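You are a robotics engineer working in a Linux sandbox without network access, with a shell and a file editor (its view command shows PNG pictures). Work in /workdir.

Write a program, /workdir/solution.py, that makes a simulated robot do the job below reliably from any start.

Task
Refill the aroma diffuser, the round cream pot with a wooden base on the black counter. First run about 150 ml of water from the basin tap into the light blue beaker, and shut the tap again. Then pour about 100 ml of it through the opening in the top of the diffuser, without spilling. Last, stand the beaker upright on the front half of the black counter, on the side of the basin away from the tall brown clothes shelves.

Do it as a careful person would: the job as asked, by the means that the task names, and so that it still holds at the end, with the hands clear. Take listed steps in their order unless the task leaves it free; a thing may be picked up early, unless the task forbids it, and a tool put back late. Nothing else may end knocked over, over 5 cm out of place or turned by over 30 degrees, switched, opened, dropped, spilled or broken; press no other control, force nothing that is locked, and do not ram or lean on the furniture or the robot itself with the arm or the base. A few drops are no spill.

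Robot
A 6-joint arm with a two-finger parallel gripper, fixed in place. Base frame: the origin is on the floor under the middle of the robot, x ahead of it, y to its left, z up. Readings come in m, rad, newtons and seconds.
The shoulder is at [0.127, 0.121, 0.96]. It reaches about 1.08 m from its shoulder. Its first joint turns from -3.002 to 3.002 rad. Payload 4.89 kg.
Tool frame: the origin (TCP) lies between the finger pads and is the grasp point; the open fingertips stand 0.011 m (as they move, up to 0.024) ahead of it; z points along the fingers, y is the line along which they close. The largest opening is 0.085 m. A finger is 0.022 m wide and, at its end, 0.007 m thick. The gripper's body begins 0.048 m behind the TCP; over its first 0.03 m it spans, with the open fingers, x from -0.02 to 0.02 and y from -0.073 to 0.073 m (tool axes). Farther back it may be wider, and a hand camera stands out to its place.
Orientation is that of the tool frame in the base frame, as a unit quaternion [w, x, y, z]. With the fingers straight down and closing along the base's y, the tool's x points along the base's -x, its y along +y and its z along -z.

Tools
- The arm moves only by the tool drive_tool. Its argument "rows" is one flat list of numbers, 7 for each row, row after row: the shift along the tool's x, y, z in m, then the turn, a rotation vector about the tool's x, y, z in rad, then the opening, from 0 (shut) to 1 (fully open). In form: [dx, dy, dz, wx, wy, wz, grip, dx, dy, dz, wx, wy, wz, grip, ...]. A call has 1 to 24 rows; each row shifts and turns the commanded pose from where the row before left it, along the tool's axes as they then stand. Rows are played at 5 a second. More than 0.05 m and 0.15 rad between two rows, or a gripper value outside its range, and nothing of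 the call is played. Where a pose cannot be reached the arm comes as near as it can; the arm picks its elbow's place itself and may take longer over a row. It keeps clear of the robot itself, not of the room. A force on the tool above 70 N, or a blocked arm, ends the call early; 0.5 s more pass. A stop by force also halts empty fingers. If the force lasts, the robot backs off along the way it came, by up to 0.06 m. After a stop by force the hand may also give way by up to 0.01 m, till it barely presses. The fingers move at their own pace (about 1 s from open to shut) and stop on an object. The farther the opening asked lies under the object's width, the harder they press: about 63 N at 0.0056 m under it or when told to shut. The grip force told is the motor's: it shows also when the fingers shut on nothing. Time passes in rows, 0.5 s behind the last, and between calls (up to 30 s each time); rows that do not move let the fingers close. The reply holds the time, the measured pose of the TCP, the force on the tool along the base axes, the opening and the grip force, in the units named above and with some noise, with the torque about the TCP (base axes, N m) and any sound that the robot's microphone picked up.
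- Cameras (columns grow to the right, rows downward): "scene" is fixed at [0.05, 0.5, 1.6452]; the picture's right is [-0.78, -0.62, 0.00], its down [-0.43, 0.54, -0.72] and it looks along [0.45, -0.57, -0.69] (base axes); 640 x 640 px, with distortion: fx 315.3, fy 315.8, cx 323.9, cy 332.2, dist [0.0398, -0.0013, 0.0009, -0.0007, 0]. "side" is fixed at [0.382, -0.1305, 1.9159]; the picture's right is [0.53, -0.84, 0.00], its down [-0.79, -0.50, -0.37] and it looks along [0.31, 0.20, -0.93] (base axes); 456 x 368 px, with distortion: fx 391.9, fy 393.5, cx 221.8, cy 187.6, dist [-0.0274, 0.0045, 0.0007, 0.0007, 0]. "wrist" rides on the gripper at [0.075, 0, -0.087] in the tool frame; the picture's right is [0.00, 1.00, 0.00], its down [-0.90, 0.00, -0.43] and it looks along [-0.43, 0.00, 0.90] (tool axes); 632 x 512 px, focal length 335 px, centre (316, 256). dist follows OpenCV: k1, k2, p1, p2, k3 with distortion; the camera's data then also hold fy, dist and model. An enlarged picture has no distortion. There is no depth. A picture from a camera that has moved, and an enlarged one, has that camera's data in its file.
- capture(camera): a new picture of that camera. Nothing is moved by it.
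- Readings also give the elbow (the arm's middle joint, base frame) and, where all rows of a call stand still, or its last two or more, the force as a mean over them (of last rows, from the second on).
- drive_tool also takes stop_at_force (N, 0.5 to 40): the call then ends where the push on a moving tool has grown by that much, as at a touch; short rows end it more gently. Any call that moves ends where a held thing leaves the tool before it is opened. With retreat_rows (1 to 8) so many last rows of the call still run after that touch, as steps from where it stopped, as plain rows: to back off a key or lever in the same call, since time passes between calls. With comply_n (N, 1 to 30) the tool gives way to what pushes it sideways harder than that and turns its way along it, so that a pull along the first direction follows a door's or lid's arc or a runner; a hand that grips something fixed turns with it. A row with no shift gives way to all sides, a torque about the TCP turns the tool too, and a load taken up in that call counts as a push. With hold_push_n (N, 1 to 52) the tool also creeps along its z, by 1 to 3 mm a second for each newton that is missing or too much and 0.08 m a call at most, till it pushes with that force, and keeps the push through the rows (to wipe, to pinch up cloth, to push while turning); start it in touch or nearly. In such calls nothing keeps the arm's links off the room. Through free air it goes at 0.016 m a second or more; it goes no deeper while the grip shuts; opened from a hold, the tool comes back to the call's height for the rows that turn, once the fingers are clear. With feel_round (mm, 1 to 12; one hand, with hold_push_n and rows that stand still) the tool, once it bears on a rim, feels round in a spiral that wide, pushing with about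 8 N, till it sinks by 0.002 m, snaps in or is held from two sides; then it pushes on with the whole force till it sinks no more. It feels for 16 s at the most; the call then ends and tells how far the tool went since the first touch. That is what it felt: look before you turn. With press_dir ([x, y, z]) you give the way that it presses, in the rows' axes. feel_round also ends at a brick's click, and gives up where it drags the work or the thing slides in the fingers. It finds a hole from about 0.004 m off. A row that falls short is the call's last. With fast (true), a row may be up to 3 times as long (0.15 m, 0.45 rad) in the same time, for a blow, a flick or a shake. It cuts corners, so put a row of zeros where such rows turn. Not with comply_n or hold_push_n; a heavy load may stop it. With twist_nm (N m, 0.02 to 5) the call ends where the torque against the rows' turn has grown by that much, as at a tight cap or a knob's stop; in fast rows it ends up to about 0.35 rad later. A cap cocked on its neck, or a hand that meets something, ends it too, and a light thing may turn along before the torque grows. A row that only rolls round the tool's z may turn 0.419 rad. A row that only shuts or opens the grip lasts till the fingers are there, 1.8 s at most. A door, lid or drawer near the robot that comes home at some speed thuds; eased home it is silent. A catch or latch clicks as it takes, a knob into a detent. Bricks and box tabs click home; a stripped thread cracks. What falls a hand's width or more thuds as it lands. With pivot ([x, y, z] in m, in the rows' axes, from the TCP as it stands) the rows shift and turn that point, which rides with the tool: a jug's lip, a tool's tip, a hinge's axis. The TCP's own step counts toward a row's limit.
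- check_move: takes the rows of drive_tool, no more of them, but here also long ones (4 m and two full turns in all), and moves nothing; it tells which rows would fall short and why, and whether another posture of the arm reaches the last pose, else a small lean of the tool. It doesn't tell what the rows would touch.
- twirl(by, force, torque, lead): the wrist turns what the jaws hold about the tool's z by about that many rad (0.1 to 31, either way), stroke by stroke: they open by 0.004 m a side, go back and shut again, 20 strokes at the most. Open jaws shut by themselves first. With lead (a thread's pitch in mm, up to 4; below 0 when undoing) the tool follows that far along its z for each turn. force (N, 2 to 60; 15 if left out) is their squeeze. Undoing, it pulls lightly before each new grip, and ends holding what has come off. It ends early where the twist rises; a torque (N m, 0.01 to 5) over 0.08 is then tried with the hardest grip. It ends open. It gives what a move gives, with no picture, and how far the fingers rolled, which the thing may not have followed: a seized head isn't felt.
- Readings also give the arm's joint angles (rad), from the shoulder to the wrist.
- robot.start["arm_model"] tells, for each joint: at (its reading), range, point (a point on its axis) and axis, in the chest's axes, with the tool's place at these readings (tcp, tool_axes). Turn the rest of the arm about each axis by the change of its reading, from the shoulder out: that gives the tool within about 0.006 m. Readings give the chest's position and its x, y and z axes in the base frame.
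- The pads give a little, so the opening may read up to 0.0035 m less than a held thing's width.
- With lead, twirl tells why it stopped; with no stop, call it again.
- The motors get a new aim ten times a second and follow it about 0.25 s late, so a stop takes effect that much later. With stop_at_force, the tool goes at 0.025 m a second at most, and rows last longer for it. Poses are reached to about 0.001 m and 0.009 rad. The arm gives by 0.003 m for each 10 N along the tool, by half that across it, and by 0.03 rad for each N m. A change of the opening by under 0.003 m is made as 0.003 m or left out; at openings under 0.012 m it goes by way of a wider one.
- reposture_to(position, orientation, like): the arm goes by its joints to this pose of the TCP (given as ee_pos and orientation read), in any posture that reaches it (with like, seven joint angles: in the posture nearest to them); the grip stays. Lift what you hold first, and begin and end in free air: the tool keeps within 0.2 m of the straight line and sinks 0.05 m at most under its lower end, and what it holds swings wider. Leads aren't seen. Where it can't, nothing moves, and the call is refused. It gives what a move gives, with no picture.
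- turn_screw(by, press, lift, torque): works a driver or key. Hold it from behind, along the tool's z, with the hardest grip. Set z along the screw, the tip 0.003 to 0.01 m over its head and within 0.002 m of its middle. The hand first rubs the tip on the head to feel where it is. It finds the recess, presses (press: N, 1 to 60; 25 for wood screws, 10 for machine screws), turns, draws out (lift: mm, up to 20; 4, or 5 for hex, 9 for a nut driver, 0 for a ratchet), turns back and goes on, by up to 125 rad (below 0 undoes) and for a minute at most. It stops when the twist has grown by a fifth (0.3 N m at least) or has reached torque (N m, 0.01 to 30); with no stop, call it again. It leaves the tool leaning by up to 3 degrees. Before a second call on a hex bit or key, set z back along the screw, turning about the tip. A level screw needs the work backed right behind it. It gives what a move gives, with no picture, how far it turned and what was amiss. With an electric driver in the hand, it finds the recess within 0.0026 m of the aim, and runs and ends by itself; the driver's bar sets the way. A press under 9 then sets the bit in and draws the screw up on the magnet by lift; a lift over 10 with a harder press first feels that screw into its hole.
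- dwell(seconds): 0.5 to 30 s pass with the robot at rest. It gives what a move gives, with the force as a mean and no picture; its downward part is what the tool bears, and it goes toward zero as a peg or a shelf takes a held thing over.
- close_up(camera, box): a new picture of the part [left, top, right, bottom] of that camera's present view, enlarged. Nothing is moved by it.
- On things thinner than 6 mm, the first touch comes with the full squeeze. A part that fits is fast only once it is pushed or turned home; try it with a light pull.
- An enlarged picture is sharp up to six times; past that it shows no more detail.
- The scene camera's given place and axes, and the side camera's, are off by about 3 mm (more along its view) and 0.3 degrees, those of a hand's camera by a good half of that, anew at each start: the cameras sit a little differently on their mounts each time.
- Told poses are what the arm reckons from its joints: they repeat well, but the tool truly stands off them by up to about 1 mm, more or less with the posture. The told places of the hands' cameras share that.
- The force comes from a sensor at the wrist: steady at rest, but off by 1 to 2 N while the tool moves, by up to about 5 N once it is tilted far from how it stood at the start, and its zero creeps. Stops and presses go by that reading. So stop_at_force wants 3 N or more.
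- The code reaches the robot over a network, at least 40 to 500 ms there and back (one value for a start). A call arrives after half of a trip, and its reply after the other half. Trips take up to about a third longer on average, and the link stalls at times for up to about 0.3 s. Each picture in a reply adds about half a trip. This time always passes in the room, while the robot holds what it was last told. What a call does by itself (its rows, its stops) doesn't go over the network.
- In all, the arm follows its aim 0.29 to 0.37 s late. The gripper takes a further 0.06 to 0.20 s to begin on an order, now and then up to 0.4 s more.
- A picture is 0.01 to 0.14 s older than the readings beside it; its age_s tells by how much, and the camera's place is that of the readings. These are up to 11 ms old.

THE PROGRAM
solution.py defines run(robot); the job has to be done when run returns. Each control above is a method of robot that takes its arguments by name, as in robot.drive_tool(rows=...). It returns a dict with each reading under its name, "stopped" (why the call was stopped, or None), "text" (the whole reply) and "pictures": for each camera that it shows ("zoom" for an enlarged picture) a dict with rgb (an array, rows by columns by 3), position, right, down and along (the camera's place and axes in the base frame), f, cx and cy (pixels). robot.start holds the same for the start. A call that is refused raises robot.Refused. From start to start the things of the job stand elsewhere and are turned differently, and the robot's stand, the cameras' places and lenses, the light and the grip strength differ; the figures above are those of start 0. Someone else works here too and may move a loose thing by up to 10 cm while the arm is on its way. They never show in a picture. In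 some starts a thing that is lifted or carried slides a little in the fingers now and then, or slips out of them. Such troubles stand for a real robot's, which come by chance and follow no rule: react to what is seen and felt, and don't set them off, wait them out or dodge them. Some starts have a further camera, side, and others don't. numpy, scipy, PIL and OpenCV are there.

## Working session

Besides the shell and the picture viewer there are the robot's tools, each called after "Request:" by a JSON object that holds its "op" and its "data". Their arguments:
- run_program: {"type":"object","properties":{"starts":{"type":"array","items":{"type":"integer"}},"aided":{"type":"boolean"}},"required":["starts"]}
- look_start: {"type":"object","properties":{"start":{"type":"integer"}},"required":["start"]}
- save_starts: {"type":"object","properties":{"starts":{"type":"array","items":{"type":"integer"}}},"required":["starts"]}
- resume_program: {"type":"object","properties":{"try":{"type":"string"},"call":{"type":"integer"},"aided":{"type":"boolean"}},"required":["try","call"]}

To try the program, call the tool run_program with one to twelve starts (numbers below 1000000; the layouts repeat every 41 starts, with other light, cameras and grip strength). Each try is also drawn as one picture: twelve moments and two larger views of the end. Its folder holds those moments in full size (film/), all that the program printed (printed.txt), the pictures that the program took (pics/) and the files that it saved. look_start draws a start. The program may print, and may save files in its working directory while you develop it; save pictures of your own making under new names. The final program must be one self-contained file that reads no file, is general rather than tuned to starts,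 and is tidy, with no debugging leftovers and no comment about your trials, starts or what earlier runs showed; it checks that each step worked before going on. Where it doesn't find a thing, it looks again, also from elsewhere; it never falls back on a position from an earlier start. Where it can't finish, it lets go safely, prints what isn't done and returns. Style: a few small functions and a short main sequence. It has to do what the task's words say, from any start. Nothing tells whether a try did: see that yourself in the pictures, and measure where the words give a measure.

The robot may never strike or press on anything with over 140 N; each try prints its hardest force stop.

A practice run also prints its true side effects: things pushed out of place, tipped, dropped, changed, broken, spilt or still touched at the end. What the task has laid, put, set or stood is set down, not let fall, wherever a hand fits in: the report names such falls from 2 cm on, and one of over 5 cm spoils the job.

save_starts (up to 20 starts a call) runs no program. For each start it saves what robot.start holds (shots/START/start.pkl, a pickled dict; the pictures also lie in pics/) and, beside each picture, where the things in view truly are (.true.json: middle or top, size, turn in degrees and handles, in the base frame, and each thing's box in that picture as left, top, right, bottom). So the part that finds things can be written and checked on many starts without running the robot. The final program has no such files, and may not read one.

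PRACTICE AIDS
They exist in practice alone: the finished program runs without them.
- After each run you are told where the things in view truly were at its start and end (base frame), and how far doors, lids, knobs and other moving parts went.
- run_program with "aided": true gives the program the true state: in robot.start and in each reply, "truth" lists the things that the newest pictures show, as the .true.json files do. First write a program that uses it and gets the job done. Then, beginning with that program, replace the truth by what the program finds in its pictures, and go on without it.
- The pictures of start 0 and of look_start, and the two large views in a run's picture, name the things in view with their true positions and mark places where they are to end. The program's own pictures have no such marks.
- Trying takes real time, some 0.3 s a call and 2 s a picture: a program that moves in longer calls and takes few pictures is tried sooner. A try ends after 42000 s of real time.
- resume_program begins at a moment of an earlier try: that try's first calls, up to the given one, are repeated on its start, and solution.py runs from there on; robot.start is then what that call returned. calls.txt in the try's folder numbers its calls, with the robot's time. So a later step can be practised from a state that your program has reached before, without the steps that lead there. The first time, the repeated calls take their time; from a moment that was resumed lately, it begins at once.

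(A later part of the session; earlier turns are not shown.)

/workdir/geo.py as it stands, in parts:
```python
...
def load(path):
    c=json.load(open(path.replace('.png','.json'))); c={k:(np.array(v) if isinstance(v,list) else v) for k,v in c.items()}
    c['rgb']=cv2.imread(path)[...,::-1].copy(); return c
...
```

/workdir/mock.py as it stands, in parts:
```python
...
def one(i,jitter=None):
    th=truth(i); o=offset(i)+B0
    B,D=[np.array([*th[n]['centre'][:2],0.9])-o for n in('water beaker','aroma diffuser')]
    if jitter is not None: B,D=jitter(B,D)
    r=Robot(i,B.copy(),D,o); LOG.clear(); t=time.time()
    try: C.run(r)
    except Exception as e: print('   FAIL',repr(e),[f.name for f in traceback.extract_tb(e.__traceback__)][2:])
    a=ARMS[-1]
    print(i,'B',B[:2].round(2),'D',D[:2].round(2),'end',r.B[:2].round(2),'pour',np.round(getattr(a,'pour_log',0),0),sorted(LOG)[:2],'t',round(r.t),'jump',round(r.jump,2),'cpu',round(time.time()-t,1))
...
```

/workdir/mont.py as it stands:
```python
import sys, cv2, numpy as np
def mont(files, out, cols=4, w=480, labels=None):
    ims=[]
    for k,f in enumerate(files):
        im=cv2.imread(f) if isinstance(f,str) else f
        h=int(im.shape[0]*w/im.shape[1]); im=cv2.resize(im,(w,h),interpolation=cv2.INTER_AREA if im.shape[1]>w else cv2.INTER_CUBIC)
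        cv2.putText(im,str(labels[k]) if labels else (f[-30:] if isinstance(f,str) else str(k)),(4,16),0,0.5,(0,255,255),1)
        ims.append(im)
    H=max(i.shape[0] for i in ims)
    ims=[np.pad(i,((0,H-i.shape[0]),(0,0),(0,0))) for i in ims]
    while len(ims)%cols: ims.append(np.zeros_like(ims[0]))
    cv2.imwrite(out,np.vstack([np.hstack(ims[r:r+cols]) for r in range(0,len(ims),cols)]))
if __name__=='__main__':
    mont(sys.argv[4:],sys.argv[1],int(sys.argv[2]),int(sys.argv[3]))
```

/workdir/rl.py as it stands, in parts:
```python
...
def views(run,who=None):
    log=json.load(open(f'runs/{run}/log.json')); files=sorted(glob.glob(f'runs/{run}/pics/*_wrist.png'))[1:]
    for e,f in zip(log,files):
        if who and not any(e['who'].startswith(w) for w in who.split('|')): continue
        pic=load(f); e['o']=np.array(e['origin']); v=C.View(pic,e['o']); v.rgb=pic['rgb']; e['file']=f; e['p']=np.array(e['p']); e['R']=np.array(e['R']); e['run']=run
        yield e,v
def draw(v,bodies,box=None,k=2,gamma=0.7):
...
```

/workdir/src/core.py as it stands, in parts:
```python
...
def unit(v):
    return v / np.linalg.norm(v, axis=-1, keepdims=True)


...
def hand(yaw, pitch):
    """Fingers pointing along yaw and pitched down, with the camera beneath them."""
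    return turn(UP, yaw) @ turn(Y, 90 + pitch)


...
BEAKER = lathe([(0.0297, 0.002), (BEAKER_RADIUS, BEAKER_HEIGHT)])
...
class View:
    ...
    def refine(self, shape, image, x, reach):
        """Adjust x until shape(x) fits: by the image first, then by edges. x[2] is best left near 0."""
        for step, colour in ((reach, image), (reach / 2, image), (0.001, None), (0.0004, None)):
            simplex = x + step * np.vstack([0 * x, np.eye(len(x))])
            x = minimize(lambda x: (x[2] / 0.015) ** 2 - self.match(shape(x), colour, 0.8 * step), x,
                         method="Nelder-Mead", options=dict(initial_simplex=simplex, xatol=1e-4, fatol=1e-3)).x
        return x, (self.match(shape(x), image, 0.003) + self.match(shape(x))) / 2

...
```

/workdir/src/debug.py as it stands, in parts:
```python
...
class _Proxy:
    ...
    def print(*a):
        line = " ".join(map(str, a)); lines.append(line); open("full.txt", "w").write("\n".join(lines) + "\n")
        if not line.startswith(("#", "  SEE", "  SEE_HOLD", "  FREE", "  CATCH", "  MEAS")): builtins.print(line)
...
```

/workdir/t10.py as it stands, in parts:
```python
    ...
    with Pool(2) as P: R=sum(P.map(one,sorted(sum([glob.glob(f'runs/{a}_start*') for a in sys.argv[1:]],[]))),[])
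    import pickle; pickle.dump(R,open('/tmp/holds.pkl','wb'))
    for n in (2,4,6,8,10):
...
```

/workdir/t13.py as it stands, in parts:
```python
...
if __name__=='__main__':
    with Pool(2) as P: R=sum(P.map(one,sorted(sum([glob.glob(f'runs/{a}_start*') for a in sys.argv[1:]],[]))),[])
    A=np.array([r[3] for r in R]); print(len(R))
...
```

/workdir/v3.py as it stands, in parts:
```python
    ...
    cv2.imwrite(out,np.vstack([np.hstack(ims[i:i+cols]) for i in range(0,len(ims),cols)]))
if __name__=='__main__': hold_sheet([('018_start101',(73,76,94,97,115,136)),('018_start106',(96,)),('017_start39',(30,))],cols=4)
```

View /tmp/s.png

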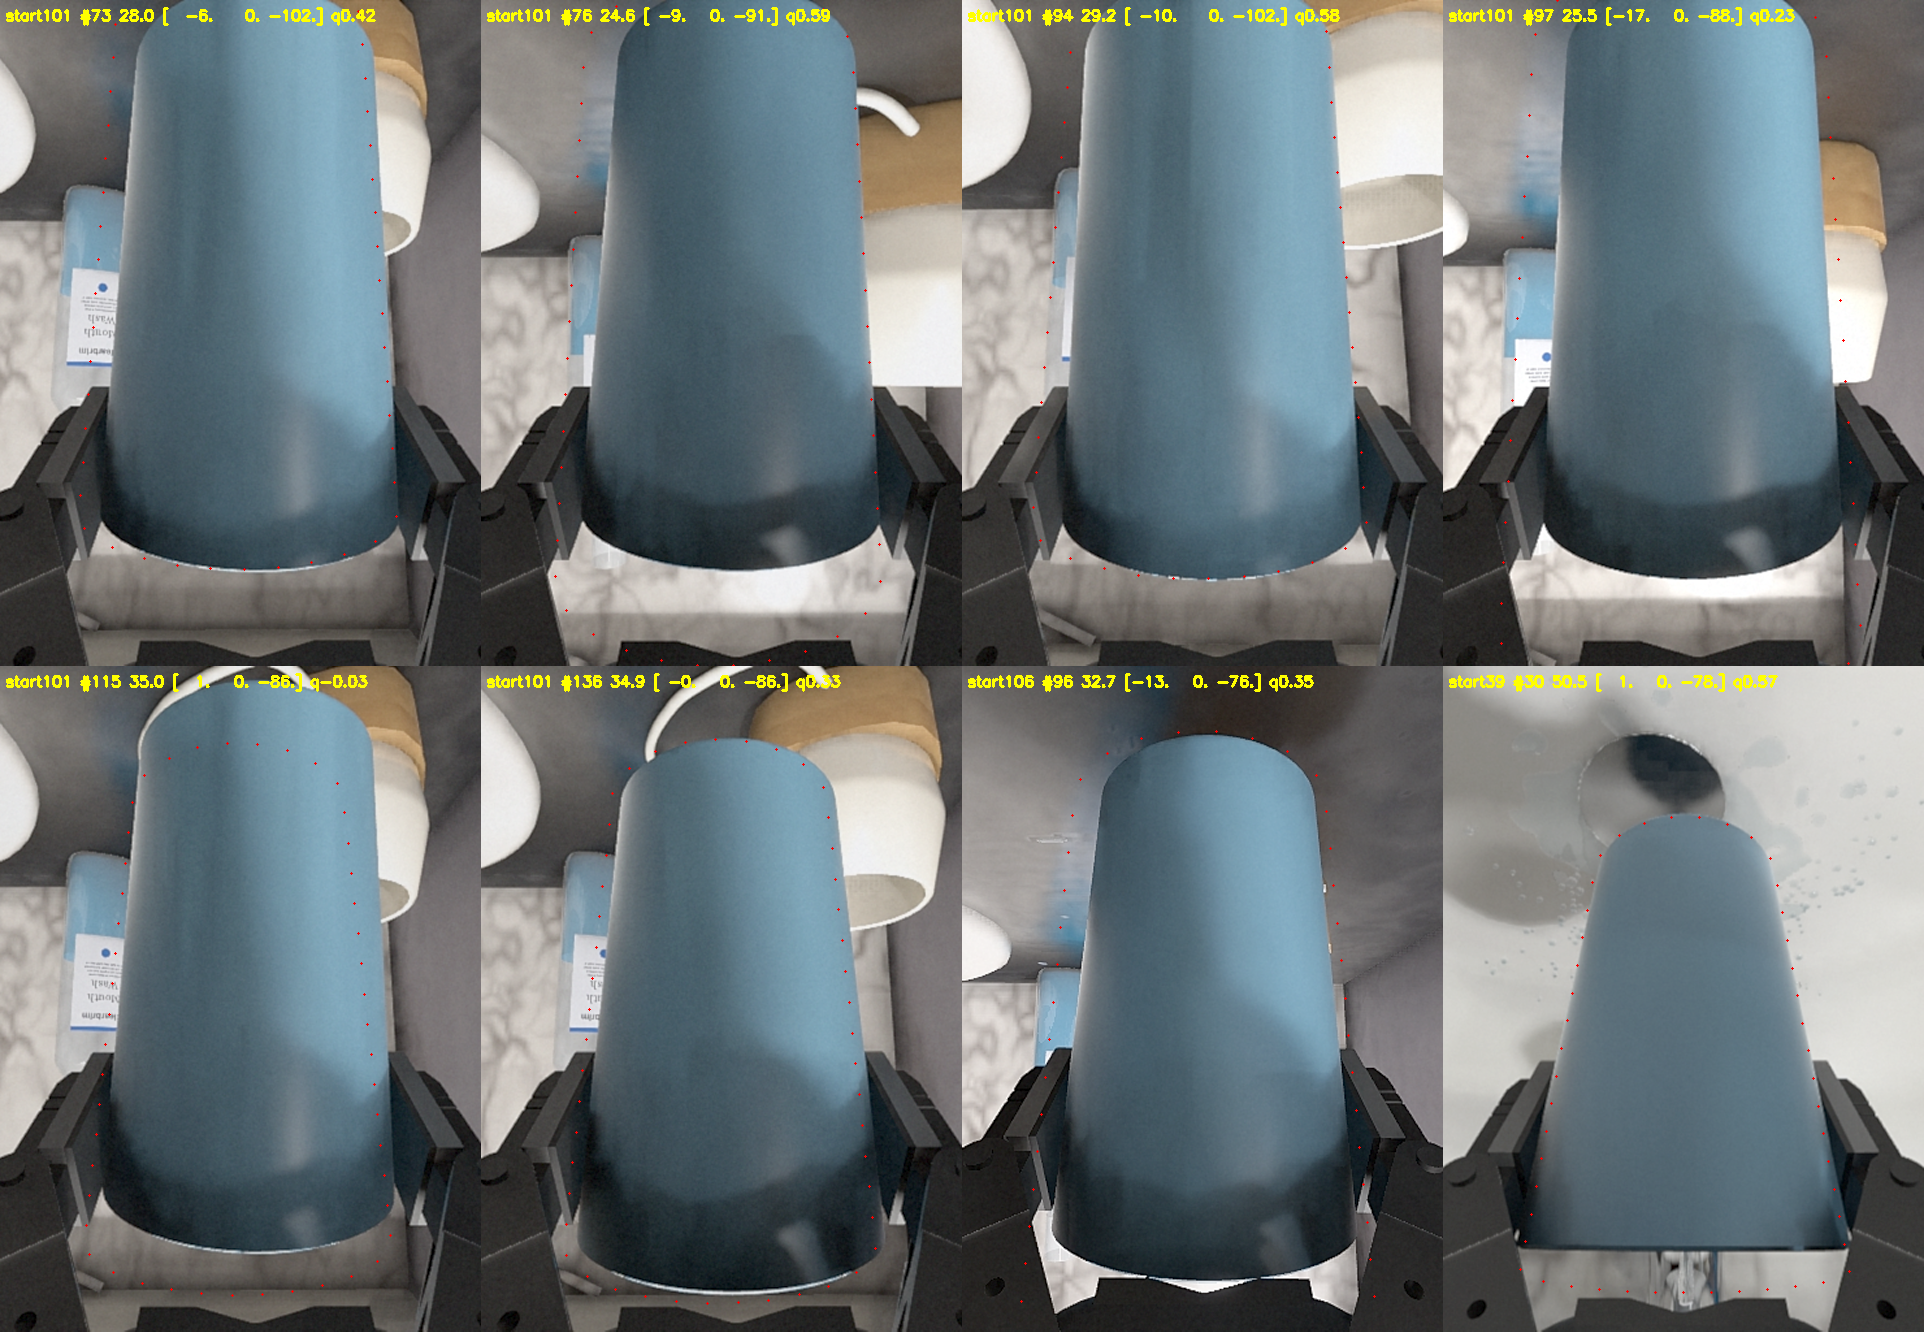

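```bash
cd /workdir && cat > t14.py <<'E'
from rl import *
import os,time,pickle
from multiprocessing import Pool
from scipy import ndimage
from scipy.optimize import minimize
UP=C.UP
def match(self, body, image=None, slack=0.0, least=60):
    hull = self.hull(body); hull = np.vstack([hull, hull[:1]])
    run = np.r_[0, np.cumsum(np.linalg.norm(np.diff(hull, axis=0), axis=1))]
    outline = np.column_stack([np.interp(np.arange(160) * run[-1] / 160, run, column) for column in hull.T])
    outward = C.unit(np.roll(outline, -1, 0) - np.roll(outline, 1, 0))[:, ::-1] * [1, -1]
    gap = max(1.2, slack * self.f / np.linalg.norm(body[0] - self.eye))
    pixels = np.stack([outline - gap * outward, outline + gap * outward]).transpose(2, 0, 1)[::-1]
    seen = ndimage.map_coordinates(self.free, pixels, order=0).min(0) > 0
    drop=lambda values: np.subtract(*ndimage.map_coordinates(values, pixels, order=1))
    contrast = np.hypot(drop(self.bright), drop(self.blue) / 2) if image is None else drop(image)
    return np.tanh(2 * contrast[seen]).sum() / max(seen.sum(), least)
def solve(v,shape,guesses,least,scale,stages,top,first):
    pen=lambda x:((x/scale)**2).sum()
    G=sorted(guesses,key=lambda x:pen(x)*first[1]-match(v,shape(x),v.blue,first[0],least))[:top]; out=[]
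    for x in G:
        for step,mode in stages:
            f=(lambda x:pen(x)-match(v,shape(x),v.blue,0.8*step,least)) if mode=='c' else (lambda x:pen(x)-match(v,shape(x),None,0.8*step,least))
            x=minimize(f,x,method='Nelder-Mead',options=dict(initial_simplex=x+step*np.vstack([0*x,np.eye(4)]),xatol=1e-4,fatol=1e-3)).x
        out.append(((match(v,shape(x),v.blue,0.003,least)+match(v,shape(x),None,0,least))/2,x))
    return max(out,key=lambda r:r[0])
G0=np.mgrid[-0.008:0.009:0.008, 0:1, -0.004:0.005:0.002, -0.024:0.025:0.006].reshape(4, -1).T
G1=np.mgrid[-0.004:0.0041:0.004, 0:1, -0.006:0.0061:0.001, -0.024:0.025:0.003].reshape(4, -1).T
S0=((0.003,'c'),(0.0015,'c'),(0.001,'e'),(0.0004,'e'))
inf=np.inf
M={'cur':(G0,60,np.array([inf,inf,0.015,inf]),S0,4,(0.0036,0)),
   'sum':(G0,130,np.array([inf,inf,0.015,inf]),S0,4,(0.0036,0)),
   'sum+prior':(G0,130,np.array([0.03,0.008,0.02,inf]),S0,4,(0.0036,1)),
   'fine':(G1,130,np.array([0.03,0.008,0.02,inf]),((0.0015,'c'),(0.00075,'c'),(0.001,'e'),(0.0004,'e')),4,(0.0018,0)),
   'fine60':(G1,60,np.array([inf,inf,0.015,inf]),((0.0015,'c'),(0.00075,'c'),(0.001,'e'),(0.0004,'e')),4,(0.0018,0)),
   'finesum':(G1,130,np.array([inf,inf,0.015,inf]),((0.0015,'c'),(0.00075,'c'),(0.001,'e'),(0.0004,'e')),4,(0.0018,0)),
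}
def one(d):
    run=os.path.basename(d); out=[]
    try: V=list(views(run))
    except Exception: return out
    for e,v in V:
        if not e['held']: continue
        pitch=e['held'][0]
        def hold(x):
            t=pitch+2000*x[2]; return t,(x[[0,1,3]]-C.GRASP_HEIGHT*UP)@C.hand(0,t)
        def shape(x):
            t,f=hold(x); return e['p']+(C.BEAKER@C.hand(0,t)+f)@e['R'].T
        t=e['truth'].get('water beaker'); res={}
        for name in NAMES:
            t0=time.time(); q,x=solve(v,shape,*M[name]); tn,f=hold(x*[1,0,1,1])
            up=e['R']@(UP@C.hand(0,tn)); mid=e['p']+e['o']+e['R']@f+0.055*up
            err=(np.linalg.norm(mid-t['centre'])*1000,np.degrees(np.arccos(min(up[2],1)))-t['tilt']) if t else (np.nan,np.nan)
            res[name]=np.array([q,match(v,shape(x),None,0,130),*err,tn,*(1000*x[[0,1,3]]),time.time()-t0])
        out.append((run,e['n'],res))
    return out
NAMES=list(M)
if __name__=='__main__':
    with Pool(2) as P: R=sum(P.map(one,sorted(sum([glob.glob(f'runs/{a}_start*') for a in sys.argv[1:]],[])),1),[])
    pickle.dump(R,open('/tmp/holds.pkl','wb'))
E
cat > t15.py <<'E'
import pickle,numpy as np
np.set_printoptions(suppress=True,linewidth=200)
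R=pickle.load(open('/tmp/holds.pkl','rb')); N=list(R[0][2]); A=np.array([[r[2][n] for n in N] for r in R]); best=A[:,:,1].max(1); print(len(R))
for k,n in enumerate(N):
    a=A[:,k]; ref=A[np.arange(len(A)),A[:,:,1].argmax(1)]
    off=(abs(a[:,4]-ref[:,4])>2)|(abs(a[:,5]-ref[:,5])>3)|(abs(a[:,7]-ref[:,7])>3)
    print(f'{n:10s} qmin',np.sort(a[:,0])[:5].round(2),'edge loss>0.05:',(best-a[:,1]>0.05).sum(),'off',off.sum(),'err',np.nanmean(a[:,2]).round(2),np.nanmax(a[:,2]).round(1),'tilt',np.nanmean(abs(a[:,3])).round(2),np.nanmax(abs(a[:,3])).round(1),'t',a[:,-1].mean().round(2))
for r,a in zip(R,A):
    if np.ptp(a[:,4])>2.5 or np.ptp(a[:,7])>4 or np.ptp(a[:,5])>4: print(r[0][4:],r[1],' | '.join(f'{b[1]:.2f} {b[4]:.0f} {b[5]:.0f},{b[6]:.0f},{b[7]:.0f}' for b in a))
E
time python3 t14.py 016 017 018; python3 t15.py
```

```text
Still running in the background as job /tmp/bash_jobs.1000/5a2c998b9949 (pid 6561).
```

```bash
J=/tmp/bash_jobs.1000/5a2c998b9949; ls $J; cat $J/rc $J/stdout $J/stderr; pgrep -fa t14.py
```

```text
pid
rc
stderr
stdout
waiter
0
424
cur        qmin [0.52 0.56 0.57 0.58 0.58] edge loss>0.05: 34 off 17 err 2.34 8.0 tilt 0.44 2.0 t 0.47
sum        qmin [0.33 0.38 0.38 0.39 0.39] edge loss>0.05: 44 off 68 err 3.5 15.2 tilt 0.75 4.5 t 0.48
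sum+prior  qmin [0.29 0.3  0.37 0.38 0.38] edge loss>0.05: 21 off 34 err 2.58 8.5 tilt 0.6 3.6 t 0.46
fine       qmin [0.28 0.32 0.33 0.35 0.37] edge loss>0.05: 27 off 40 err 2.67 9.8 tilt 0.65 3.8 t 0.59
fine60     qmin [0.53 0.54 0.55 0.58 0.6 ] edge loss>0.05: 35 off 14 err 2.3 7.9 tilt 0.45 1.5 t 0.59
finesum    qmin [0.33 0.38 0.38 0.39 0.39] edge loss>0.05: 28 off 52 err 3.01 15.3 tilt 0.62 2.7 t 0.6
start14 73 0.46 30 5,1,4 | 0.45 29 9,1,1 | 0.48 30 5,1,4 | 0.48 30 5,1,4 | 0.45 31 4,1,4 | 0.44 30 8,1,1
start14 79 0.44 30 4,1,4 | 0.43 27 10,1,2 | 0.46 30 5,1,4 | 0.46 30 5,1,4 | 0.44 30 4,1,4 | 0.46 30 5,1,4
start14 83 0.51 30 4,1,4 | 0.45 28 9,1,2 | 0.51 30 4,1,4 | 0.51 30 4,1,4 | 0.51 30 4,1,4 | 0.45 28 9,1,2
start15 67 0.56 35 1,-2,-0 | 0.38 35 9,0,-8 | 0.56 34 1,-2,-0 | 0.56 34 1,-2,-0 | 0.56 35 1,-2,-0 | 0.57 35 1,-2,-0
start15 69 0.51 35 0,-2,0 | 0.36 36 9,0,-8 | 0.39 36 4,-1,-4 | 0.37 37 5,-1,-5 | 0.51 35 0,-2,0 | 0.36 36 9,0,-8
start16 25 0.55 56 -0,-2,1 | 0.52 53 4,-2,2 | 0.54 55 1,-2,2 | 0.54 55 1,-2,2 | 0.55 56 -0,-2,1 | 0.54 56 1,-2,2
start16 67 0.41 34 1,-2,1 | 0.34 36 7,-0,-6 | 0.34 38 4,-1,-5 | 0.35 37 4,-1,-4 | 0.41 34 1,-2,1 | 0.34 36 7,-0,-6
start16 69 0.36 34 1,-2,1 | 0.35 32 3,-2,1 | 0.36 34 1,-2,1 | 0.29 37 4,-0,-4 | 0.36 34 1,-2,1 | 0.34 33 3,-2,0
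start16 73 0.48 35 0,-2,2 | 0.49 34 1,-2,2 | 0.50 35 0,-2,2 | 0.49 35 1,-2,2 | 0.49 35 0,-2,2 | 0.46 32 5,-2,-0
start16 75 0.35 36 -1,-2,1 | 0.36 35 0,-2,1 | 0.36 36 0,-2,1 | 0.30 38 3,-1,-4 | 0.35 36 -0,-2,1 | 0.28 36 8,-0,-6
start16 79 0.44 35 0,-2,0 | 0.34 34 8,-0,-5 | 0.35 34 5,-1,-3 | 0.35 38 5,-0,-6 | 0.44 36 -0,-2,0 | 0.34 35 7,-0,-5
start18 32 0.63 54 1,-0,-0 | 0.63 55 1,-0,-0 | 0.63 54 1,-0,-0 | 0.63 54 1,-0,-0 | 0.63 54 1,-0,-0 | 0.60 51 4,-0,-1
start18 34 0.52 55 0,-1,-1 | 0.48 51 5,-0,-1 | 0.52 55 0,-1,-1 | 0.51 54 1,-1,-0 | 0.53 56 -1,-1,-1 | 0.51 54 1,-1,-0
start18 36 0.45 54 0,-1,0 | 0.44 51 5,-1,-1 | 0.46 55 0,-1,-1 | 0.46 55 0,-1,-1 | 0.46 55 0,-1,-1 | 0.47 55 0,-1,-1
start18 50 0.64 54 0,-1,-0 | 0.60 51 4,-0,-1 | 0.62 52 3,-0,-0 | 0.64 54 0,-0,-0 | 0.64 54 0,-1,-0 | 0.61 52 3,-0,-1
start18 77 0.56 35 0,-1,-0 | 0.36 36 7,1,-7 | 0.57 34 1,-1,-0 | 0.57 35 1,-1,-0 | 0.55 35 0,-1,0 | 0.57 34 1,-1,-0
start19 68 0.51 34 1,-0,-1 | 0.33 36 8,2,-9 | 0.58 35 0,-0,-1 | 0.58 35 -0,-0,-1 | 0.58 35 0,-0,-1 | 0.58 35 -0,-0,-1
start21 68 0.44 32 -0,2,3 | 0.37 32 6,3,-2 | 0.44 31 0,1,3 | 0.44 31 -0,2,3 | 0.44 32 -0,2,3 | 0.44 32 -0,2,3
start21 72 0.37 32 -1,1,4 | 0.28 27 8,1,-0 | 0.37 31 -0,1,3 | 0.37 32 -0,1,3 | 0.37 32 -1,1,4 | 0.37 32 -1,1,3
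start22 68 0.72 34 1,-2,-2 | 0.38 36 9,0,-10 | 0.72 34 1,-2,-2 | 0.71 35 0,-2,-3 | 0.72 34 1,-2,-2 | 0.40 35 5,-1,-7
start22 76 0.75 34 0,-3,-2 | 0.37 35 8,-1,-9 | 0.74 34 0,-3,-2 | 0.37 37 4,-1,-7 | 0.75 35 0,-3,-2 | 0.38 35 6,-1,-7
start22 78 0.75 35 1,-3,-2 | 0.75 34 1,-3,-2 | 0.75 35 1,-2,-2 | 0.75 35 1,-3,-2 | 0.75 35 1,-3,-2 | 0.37 35 9,-1,-9
start23 67 0.48 35 1,1,-0 | 0.30 37 8,3,-9 | 0.47 35 1,1,-1 | 0.49 35 1,1,-0 | 0.48 35 1,1,-0 | 0.49 34 2,1,-0
start23 69 0.37 38 2,1,5 | 0.32 34 10,1,2 | 0.32 38 7,0,1 | 0.32 41 3,0,1 | 0.36 39 1,1,6 | 0.33 36 8,2,2
start23 71 0.46 39 1,1,6 | 0.42 39 5,1,2 | 0.43 43 1,1,2 | 0.43 42 2,1,2 | 0.46 39 1,1,6 | 0.43 41 4,1,2
start23 73 0.46 39 1,1,6 | 0.42 39 5,1,2 | 0.43 41 3,1,2 | 0.42 43 1,1,2 | 0.46 39 1,1,6 | 0.43 39 5,1,2
start23 75 0.37 39 1,1,6 | 0.36 39 5,2,2 | 0.34 43 1,1,2 | 0.34 43 1,1,2 | 0.37 39 1,1,6 | 0.36 40 5,2,2
start23 79 0.22 40 -5,-1,14 | 0.32 36 11,1,3 | 0.32 42 5,2,3 | 0.31 44 3,1,3 | 0.22 40 -5,-1,14 | 0.28 38 12,2,2
start24 77 0.44 34 -1,1,2 | 0.31 36 5,3,-4 | 0.44 34 -0,1,2 | 0.44 34 -0,1,2 | 0.44 35 -1,1,2 | 0.44 34 -0,1,2
start24 93 0.53 34 1,1,1 | 0.40 37 6,3,-6 | 0.54 34 2,1,1 | 0.53 34 1,1,1 | 0.49 34 0,1,2 | 0.53 33 2,1,1
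start25 66 0.50 35 -1,0,0 | 0.40 34 5,2,-4 | 0.50 35 0,1,0 | 0.50 34 0,1,0 | 0.50 35 -0,0,0 | 0.49 34 0,0,0
start25 78 0.52 35 0,0,0 | 0.38 36 5,2,-5 | 0.45 34 2,1,-1 | 0.52 35 0,0,0 | 0.52 35 -0,0,0 | 0.41 34 3,1,-2
start6 25 0.58 54 0,2,1 | 0.56 51 5,2,0 | 0.58 54 1,2,2 | 0.58 54 1,2,1 | 0.58 54 1,2,2 | 0.58 54 1,2,2
start6 86 0.38 34 -0,2,3 | 0.33 31 7,1,-1 | 0.32 35 4,0,-1 | 0.34 33 4,1,-0 | 0.38 34 -0,2,3 | 0.33 32 6,0,-1
start6 88 0.38 33 -3,2,4 | 0.30 28 6,2,0 | 0.34 31 0,2,3 | 0.34 31 -0,2,3 | 0.38 33 -3,2,4 | 0.36 32 -1,2,3
start6 90 0.40 33 -1,2,4 | 0.34 30 8,2,-1 | 0.33 35 4,1,-1 | 0.34 34 5,1,-1 | 0.40 33 -1,2,4 | 0.34 33 6,1,-1
start6 96 0.38 34 1,2,6 | 0.32 33 9,0,0 | 0.32 34 6,0,1 | 0.31 36 5,1,1 | 0.38 34 1,2,6 | 0.32 33 9,-0,0
start27 25 0.69 56 -1,3,3 | 0.70 55 -1,3,3 | 0.69 55 -0,3,3 | 0.69 55 -0,3,3 | 0.34 52 -1,3,8 | 0.70 56 -1,3,3
start27 43 0.68 55 -0,3,9 | 0.68 55 0,3,8 | 0.67 54 1,3,8 | 0.67 55 -0,3,9 | 0.27 54 -3,2,14 | 0.68 54 1,3,8
start27 84 0.50 33 -1,3,6 | 0.26 31 -9,0,12 | 0.27 30 -3,2,8 | 0.50 31 0,3,6 | 0.50 32 -1,3,6 | 0.50 33 -1,3,6
start30 25 0.63 56 -0,0,-2 | 0.62 55 0,0,-2 | 0.63 55 0,0,-1 | 0.62 55 0,0,-1 | 0.63 55 -0,0,-2 | 0.60 52 4,0,-1
start30 29 0.44 55 0,1,-1 | 0.44 55 0,0,-1 | 0.44 55 1,1,-1 | 0.42 55 0,0,-0 | 0.42 55 -0,0,-0 | 0.41 52 3,0,-0
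start30 43 0.40 53 -1,-0,8 | 0.69 54 0,-0,4 | 0.70 55 -0,-0,4 | 0.70 55 -0,-0,4 | 0.68 55 -1,-0,4 | 0.70 55 -0,-0,4
start30 83 0.45 36 -2,-0,4 | 0.37 35 6,2,-2 | 0.39 34 3,1,-0 | 0.45 35 -2,-0,3 | 0.45 36 -3,-0,4 | 0.45 36 -2,-0,3
start31 78 0.63 36 1,-2,-1 | 0.31 35 7,-0,-6 | 0.63 36 0,-2,-1 | 0.30 40 5,-0,-9 | 0.63 36 1,-2,-1 | 0.32 36 6,-1,-6
start31 90 0.68 36 1,-2,-1 | 0.37 36 8,0,-7 | 0.69 35 1,-2,-1 | 0.69 35 1,-2,-1 | 0.67 36 1,-2,-1 | 0.69 35 1,-2,-1
start33 85 0.46 35 0,-1,-0 | 0.42 34 4,-1,-3 | 0.53 36 1,-1,-2 | 0.53 36 1,-1,-2 | 0.47 35 1,-1,-0 | 0.53 35 2,-1,-2
start35 87 0.43 32 1,-1,5 | 0.38 27 10,0,2 | 0.44 30 3,-1,4 | 0.44 30 3,-1,5 | 0.43 31 1,-1,5 | 0.44 30 3,-1,5
start37 73 0.66 34 1,-3,-2 | 0.43 36 1,-2,-2 | 0.66 35 1,-3,-2 | 0.66 35 1,-3,-2 | 0.61 36 0,-2,-2 | 0.35 37 4,-1,-6
start37 85 0.45 24 -3,-1,0 | 0.34 19 9,-1,-5 | 0.44 22 1,-1,-1 | 0.43 22 1,-1,-1 | 0.45 24 -3,-1,0 | 0.35 19 7,-1,-4
start38 31 0.63 56 -1,4,0 | 0.64 57 -1,5,0 | 0.63 55 -0,4,2 | 0.34 52 -5,2,-0 | 0.23 54 -7,2,12 | 0.64 57 -1,5,0
start38 33 0.54 55 -2,4,7 | 0.55 52 2,5,6 | 0.38 61 5,1,6 | 0.38 61 5,1,6 | 0.54 55 -2,4,7 | 0.55 52 2,5,6
start38 48 0.72 54 -2,4,7 | 0.72 54 -2,4,7 | 0.71 54 -2,4,7 | 0.40 59 4,1,8 | 0.72 54 -2,4,7 | 0.44 55 10,-0,8
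start38 80 0.61 36 1,4,-0 | 0.61 36 2,4,-0 | 0.61 36 1,4,-0 | 0.25 33 -1,2,4 | 0.61 36 1,4,-0 | 0.61 36 2,4,-0
start38 84 0.56 35 2,4,-0 | 0.56 34 4,4,-0 | 0.56 35 2,4,-1 | 0.24 29 -1,1,-5 | 0.53 37 1,4,-0 | 0.57 34 4,4,-0
start38 96 0.51 35 1,3,1 | 0.67 35 2,3,0 | 0.67 35 2,3,0 | 0.31 40 5,1,-7 | 0.49 36 -0,3,1 | 0.39 35 4,3,-14
start39 26 0.62 54 1,-0,4 | 0.60 51 4,0,3 | 0.63 54 1,-0,4 | 0.63 53 1,-0,4 | 0.63 55 -1,-0,4 | 0.60 51 5,0,3
start39 30 0.20 50 1,0,8 | 0.48 53 2,-0,4 | 0.48 54 0,0,4 | 0.48 53 2,-0,4 | 0.48 54 1,0,4 | 0.48 52 3,-0,3
start39 41 0.25 51 1,-0,8 | 0.54 53 2,-0,4 | 0.54 53 2,-0,4 | 0.54 53 2,-0,4 | 0.54 54 0,-0,4 | 0.54 53 2,-0,4
start100 74 0.51 35 0,2,1 | 0.37 34 8,4,-5 | 0.51 34 1,2,2 | 0.26 42 1,1,-6 | 0.47 35 -1,2,2 | 0.37 35 7,4,-5
start100 76 0.44 35 0,2,2 | 0.40 33 4,3,-1 | 0.45 34 1,2,2 | 0.45 34 1,2,2 | 0.44 35 0,2,2 | 0.40 33 3,2,1
start100 78 0.54 35 1,2,1 | 0.53 33 5,3,-0 | 0.55 34 2,2,1 | 0.55 34 2,2,1 | 0.54 35 1,2,1 | 0.53 33 4,3,-0
start100 82 0.43 36 -1,2,1 | 0.45 35 0,2,1 | 0.44 34 1,2,1 | 0.28 38 4,1,-5 | 0.43 36 -1,2,1 | 0.33 35 1,2,-6
start100 85 0.46 35 -0,2,1 | 0.42 33 4,2,-0 | 0.41 34 3,2,-1 | 0.46 35 0,2,1 | 0.46 35 -0,2,1 | 0.41 32 5,2,-1
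start101 28 0.35 54 -1,2,9 | 0.30 53 5,4,2 | 0.38 54 -0,2,6 | 0.37 53 0,2,7 | 0.35 54 -1,2,9 | 0.38 54 -0,2,7
start101 30 0.28 54 -1,2,8 | 0.30 54 -0,2,6 | 0.28 53 1,2,7 | 0.24 55 5,1,-1 | 0.28 54 -1,2,8 | 0.19 54 8,5,-3
start101 73 0.37 28 -6,2,-16 | 0.64 28 -1,4,-14 | 0.38 27 -5,2,-16 | 0.38 27 -5,2,-16 | 0.36 29 -7,2,-16 | 0.64 29 -2,4,-13
start101 76 0.24 25 -9,0,-5 | 0.30 27 -7,1,-17 | 0.39 24 -1,2,-16 | 0.38 24 -1,2,-16 | 0.24 25 -9,0,-5 | 0.30 26 -6,1,-17
start101 94 0.30 29 -10,-0,-16 | 0.50 27 -1,3,-13 | 0.58 25 -0,2,-13 | 0.58 25 -0,2,-13 | 0.31 29 -10,0,-16 | 0.58 26 -1,2,-13
start101 97 0.24 26 -17,-2,-2 | 0.65 25 -0,2,-13 | 0.43 24 -2,2,-15 | 0.64 25 -1,2,-14 | 0.65 25 -1,2,-14 | 0.64 25 -0,2,-13
start101 115 0.31 30 -7,3,-4 | 0.67 30 -1,4,-11 | 0.29 28 -3,2,-12 | 0.29 26 -3,1,-13 | 0.30 26 -6,1,-2 | 0.53 31 -3,4,-7
start101 118 0.69 27 4,2,-3 | 0.73 27 4,2,-3 | 0.73 27 5,2,-3 | 0.29 28 -2,1,2 | 0.28 28 -4,0,2 | 0.72 27 4,2,-3
start102 30 0.48 53 3,-2,-1 | 0.49 53 3,-3,-1 | 0.49 54 2,-2,-2 | 0.49 55 1,-2,-1 | 0.51 55 1,-3,-2 | 0.49 53 3,-3,-1
start102 93 0.53 35 0,-1,-3 | 0.33 37 7,1,-12 | 0.52 36 -1,-1,-4 | 0.53 35 0,-1,-3 | 0.53 35 0,-1,-3 | 0.51 36 -0,-1,-4
start102 104 0.48 38 1,-2,2 | 0.44 36 7,-1,-2 | 0.45 37 6,-1,-2 | 0.45 38 6,-1,-2 | 0.48 38 0,-2,2 | 0.44 36 7,-1,-2
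start103 27 0.70 55 -1,1,-0 | 0.62 52 3,2,-0 | 0.70 55 -0,1,-0 | 0.70 55 -0,1,-0 | 0.70 55 -0,1,-0 | 0.70 55 -0,1,-0
start103 85 0.45 36 -1,2,1 | 0.61 36 -0,2,-1 | 0.60 35 1,2,-1 | 0.60 36 -0,2,-1 | 0.28 35 -6,0,5 | 0.60 36 -0,2,-1
start104 76 0.47 35 -1,-0,3 | 0.35 35 9,2,-4 | 0.40 35 3,1,-0 | 0.28 41 2,1,-8 | 0.47 35 -1,-0,3 | 0.39 35 6,1,-2
start104 91 0.46 36 -1,-0,3 | 0.39 33 7,1,-2 | 0.42 35 3,1,-1 | 0.45 33 3,0,2 | 0.46 36 -1,-0,3 | 0.42 33 5,1,-0
start105 35 0.44 55 1,-1,-2 | 0.41 51 5,-1,-1 | 0.44 55 1,-0,-2 | 0.44 55 1,-0,-2 | 0.44 55 1,-1,-2 | 0.42 52 3,-1,-1
start105 78 0.60 35 2,-0,-1 | 0.32 36 9,2,-9 | 0.60 35 1,-0,-1 | 0.60 35 1,-0,-1 | 0.60 35 1,-0,-1 | 0.32 37 8,2,-9
start106 51 0.64 54 1,0,-2 | 0.64 52 3,0,-2 | 0.64 55 0,0,-2 | 0.65 53 2,0,-1 | 0.64 53 2,0,-2 | 0.64 53 2,0,-1
start106 96 0.26 33 -13,-2,10 | 0.69 35 0,2,-2 | 0.69 34 1,2,-2 | 0.69 35 0,2,-2 | 0.69 35 1,2,-2 | 0.69 36 -0,2,-2
start107 30 0.44 55 1,-1,-2 | 0.43 55 0,-1,-1 | 0.44 55 1,-1,-2 | 0.43 55 0,-1,-1 | 0.43 55 0,-1,-1 | 0.41 53 3,-1,-0
start26 82 0.40 34 -3,-1,1 | 0.38 34 1,-0,-2 | 0.38 33 1,-0,-2 | 0.38 33 1,-0,-2 | 0.40 35 -3,-1,1 | 0.38 34 1,-0,-2
start26 88 0.39 34 -4,-1,1 | 0.37 33 1,-0,-2 | 0.37 33 1,-0,-2 | 0.37 33 1,-0,-2 | 0.39 34 -4,-1,1 | 0.37 33 1,-0,-2
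start37 27 0.66 55 -0,-1,-1 | 0.65 54 1,-1,-1 | 0.64 54 1,-1,-0 | 0.64 54 1,-1,-0 | 0.66 55 -0,-1,-1 | 0.64 53 2,-1,-0
start37 31 0.51 55 0,-2,2 | 0.49 52 4,-2,1 | 0.51 54 1,-2,2 | 0.51 54 1,-2,2 | 0.52 55 0,-2,2 | 0.51 54 1,-2,2
start37 75 0.55 34 0,-2,-1 | 0.32 36 8,0,-9 | 0.32 38 5,-0,-9 | 0.34 37 4,-1,-6 | 0.55 34 0,-2,-1 | 0.33 36 7,-0,-9
start37 86 0.51 34 1,-2,-1 | 0.52 34 1,-2,-1 | 0.51 34 1,-2,-1 | 0.51 34 1,-2,-1 | 0.51 34 1,-2,-0 | 0.41 32 5,-2,-2
start39 29 0.50 55 1,0,2 | 0.46 50 7,0,0 | 0.50 55 1,-0,1 | 0.50 55 1,-0,1 | 0.50 55 1,-0,2 | 0.50 54 2,-0,2
start39 31 0.43 54 1,0,2 | 0.44 53 3,0,1 | 0.43 52 4,0,1 | 0.44 53 2,0,2 | 0.43 55 0,0,2 | 0.44 53 2,0,2
start39 45 0.42 53 -1,1,8 | 0.68 55 -0,1,4 | 0.69 55 -0,1,4 | 0.68 55 0,1,4 | 0.67 56 -1,1,5 | 0.68 55 -0,1,4
start39 87 0.41 40 0,-0,5 | 0.36 37 7,1,2 | 0.41 38 3,0,4 | 0.41 38 3,0,5 | 0.41 40 0,-0,6 | 0.40 37 4,0,4
start40 32 0.44 56 1,-1,-2 | 0.41 51 5,-2,-2 | 0.44 55 1,-1,-2 | 0.44 55 1,-1,-2 | 0.44 55 1,-1,-2 | 0.44 56 1,-1,-2
start40 86 0.70 36 -0,-1,-3 | 0.45 34 6,0,-1 | 0.70 35 0,-1,-3 | 0.71 36 0,-1,-3 | 0.70 36 -0,-1,-3 | 0.70 35 0,-1,-3

real	11m51.140s
user	22m58.002s
sys	0m2.003s
```

```bash
cd /workdir && cp /tmp/holds.pkl /tmp/holds1.pkl && cat > t16.py <<'E'
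from t14 import *
R={(r[0],r[1]):r[2] for r in pickle.load(open('/tmp/holds1.pkl','rb'))}
ims=[]
for run in sorted({k[0] for k in R}):
    for e,v in views(run):
        if (run,e['n']) not in R: continue
        res=R[run,e['n']]; A=np.array(list(res.values()))
        def shape(a):
            f=(a[5:8]/1000-C.GRASP_HEIGHT*UP)@C.hand(0,a[4]); return e['p']+(C.BEAKER@C.hand(0,a[4])+f)@e['R'].T
        b=A[A[:,1].argmax()]; c=A[0]
        if b[1]-c[1]>0.1:
            print(run,e['n'],'cur',[round(match(v,shape(c),im,s),2) for im,s in((v.blue,0.003),(None,0))],'best',[round(match(v,shape(b),im,s),2) for im,s in((v.blue,0.003),(None,0))],c[4:8].round(),b[4:8].round())
            if len(ims)<8 and b[1]-c[1]>0.26:
                v.rgb=np.dstack([np.clip(v.blue*140+40,0,255).astype(np.uint8)]*3); ims.append(draw(v,[shape(c),shape(b)],(130,0,500,512),1.2,1))
while len(ims)<8: ims.append(ims[0]*0)
cv2.imwrite('/tmp/s.png',np.vstack([np.hstack(ims[:4]),np.hstack(ims[4:])]))
E
python3 t16.py
```

```text
016_start23 79 cur [np.float64(0.79), np.float64(0.42)] best [np.float64(0.74), np.float64(0.33)] [40. -5. -1. 14.] [36. 11.  1.  3.]
016_start6 41 cur [np.float64(0.99), np.float64(0.83)] best [np.float64(0.99), np.float64(0.74)] [52. -2.  1.  9.] [52. -1.  1.  7.]
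017_start30 43 cur [np.float64(0.99), np.float64(0.76)] best [np.float64(0.99), np.float64(0.86)] [53. -1. -0.  8.] [55. -0. -0.  4.]
017_start30 77 cur [np.float64(0.91), np.float64(0.77)] best [np.float64(0.94), np.float64(0.84)] [35. -1. -1. -1.] [35.  0. -1. -2.]
017_start32 75 cur [np.float64(0.95), np.float64(0.67)] best [np.float64(0.96), np.float64(0.76)] [35. -1. -0.  1.] [36.  0. -0. -1.]
017_start32 87 cur [np.float64(0.95), np.float64(0.68)] best [np.float64(0.86), np.float64(0.81)] [35.  0.  0.  0.] [35.  2.  0. -1.]
017_start35 43 cur [np.float64(0.97), np.float64(0.73)] best [np.float64(0.97), np.float64(0.76)] [51. -1. -1.  7.] [50.  1. -1.  6.]
017_start38 88 cur [np.float64(0.96), np.float64(0.88)] best [np.float64(0.95), np.float64(0.88)] [36.  0.  3.  1.] [36.  2.  3. -0.]
017_start38 90 cur [np.float64(0.97), np.float64(0.85)] best [np.float64(0.96), np.float64(0.87)] [36.  0.  3.  2.] [36.  2.  3.  0.]
017_start38 96 cur [np.float64(0.96), np.float64(0.68)] best [np.float64(0.95), np.float64(0.76)] [35.  1.  3.  1.] [35.  2.  3.  0.]
017_start39 30 cur [np.float64(0.8), np.float64(0.34)] best [np.float64(0.86), np.float64(0.57)] [50.  1.  0.  8.] [53.  2. -0.  4.]
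017_start39 41 cur [np.float64(0.72), np.float64(0.44)] best [np.float64(0.83), np.float64(0.63)] [51.  1. -0.  8.] [53.  2. -0.  4.]
017_start39 44 cur [np.float64(0.98), np.float64(0.75)] best [np.float64(0.98), np.float64(0.83)] [53. -1.  1.  8.] [55. -0.  1.  4.]
018_start101 73 cur [np.float64(0.63), np.float64(0.48)] best [np.float64(0.62), np.float64(0.76)] [ 28.  -6.   2. -16.] [ 28.  -1.   4. -14.]
018_start101 76 cur [np.float64(0.8), np.float64(0.45)] best [np.float64(0.62), np.float64(0.5)] [25. -9.  0. -5.] [ 24.  -1.   2. -16.]
018_start101 94 cur [np.float64(0.75), np.float64(0.41)] best [np.float64(0.7), np.float64(0.72)] [ 29. -10.  -0. -16.] [ 25.  -0.   2. -13.]
018_start101 97 cur [np.float64(0.82), np.float64(0.51)] best [np.float64(0.59), np.float64(0.79)] [ 26. -17.  -2.  -2.] [ 25.  -0.   2. -13.]
018_start101 115 cur [np.float64(0.57), np.float64(0.48)] best [np.float64(0.57), np.float64(0.7)] [30. -7.  3. -4.] [ 30.  -1.   4. -11.]
018_start101 136 cur [np.float64(0.57), np.float64(0.69)] best [np.float64(0.6), np.float64(0.76)] [35. -0.  2.  0.] [35.  1.  2. -1.]
018_start102 95 cur [np.float64(0.93), np.float64(0.56)] best [np.float64(0.9), np.float64(0.57)] [35. -1. -2. -2.] [35.  1. -2. -4.]
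018_start102 97 cur [np.float64(0.95), np.float64(0.69)] best [np.float64(0.92), np.float64(0.67)] [35. -1. -2. -0.] [36. -0. -2. -2.]
018_start102 101 cur [np.float64(0.93), np.float64(0.55)] best [np.float64(0.91), np.float64(0.57)] [34. -1. -2. -1.] [35.  1. -1. -4.]
018_start103 85 cur [np.float64(0.69), np.float64(0.69)] best [np.float64(0.72), np.float64(0.74)] [36. -1.  2.  1.] [36. -0.  2. -1.]
018_start106 91 cur [np.float64(0.91), np.float64(0.76)] best [np.float64(0.91), np.float64(0.84)] [36. -0.  1.  1.] [35.  2.  1. -1.]
018_start106 96 cur [np.float64(0.78), np.float64(0.48)] best [np.float64(0.64), np.float64(0.8)] [ 33. -13.  -2.  10.] [34.  1.  2. -2.]
018_start39 45 cur [np.float64(0.99), np.float64(0.77)] best [np.float64(0.98), np.float64(0.84)] [53. -1.  1.  8.] [55. -0.  1.  4.]
```

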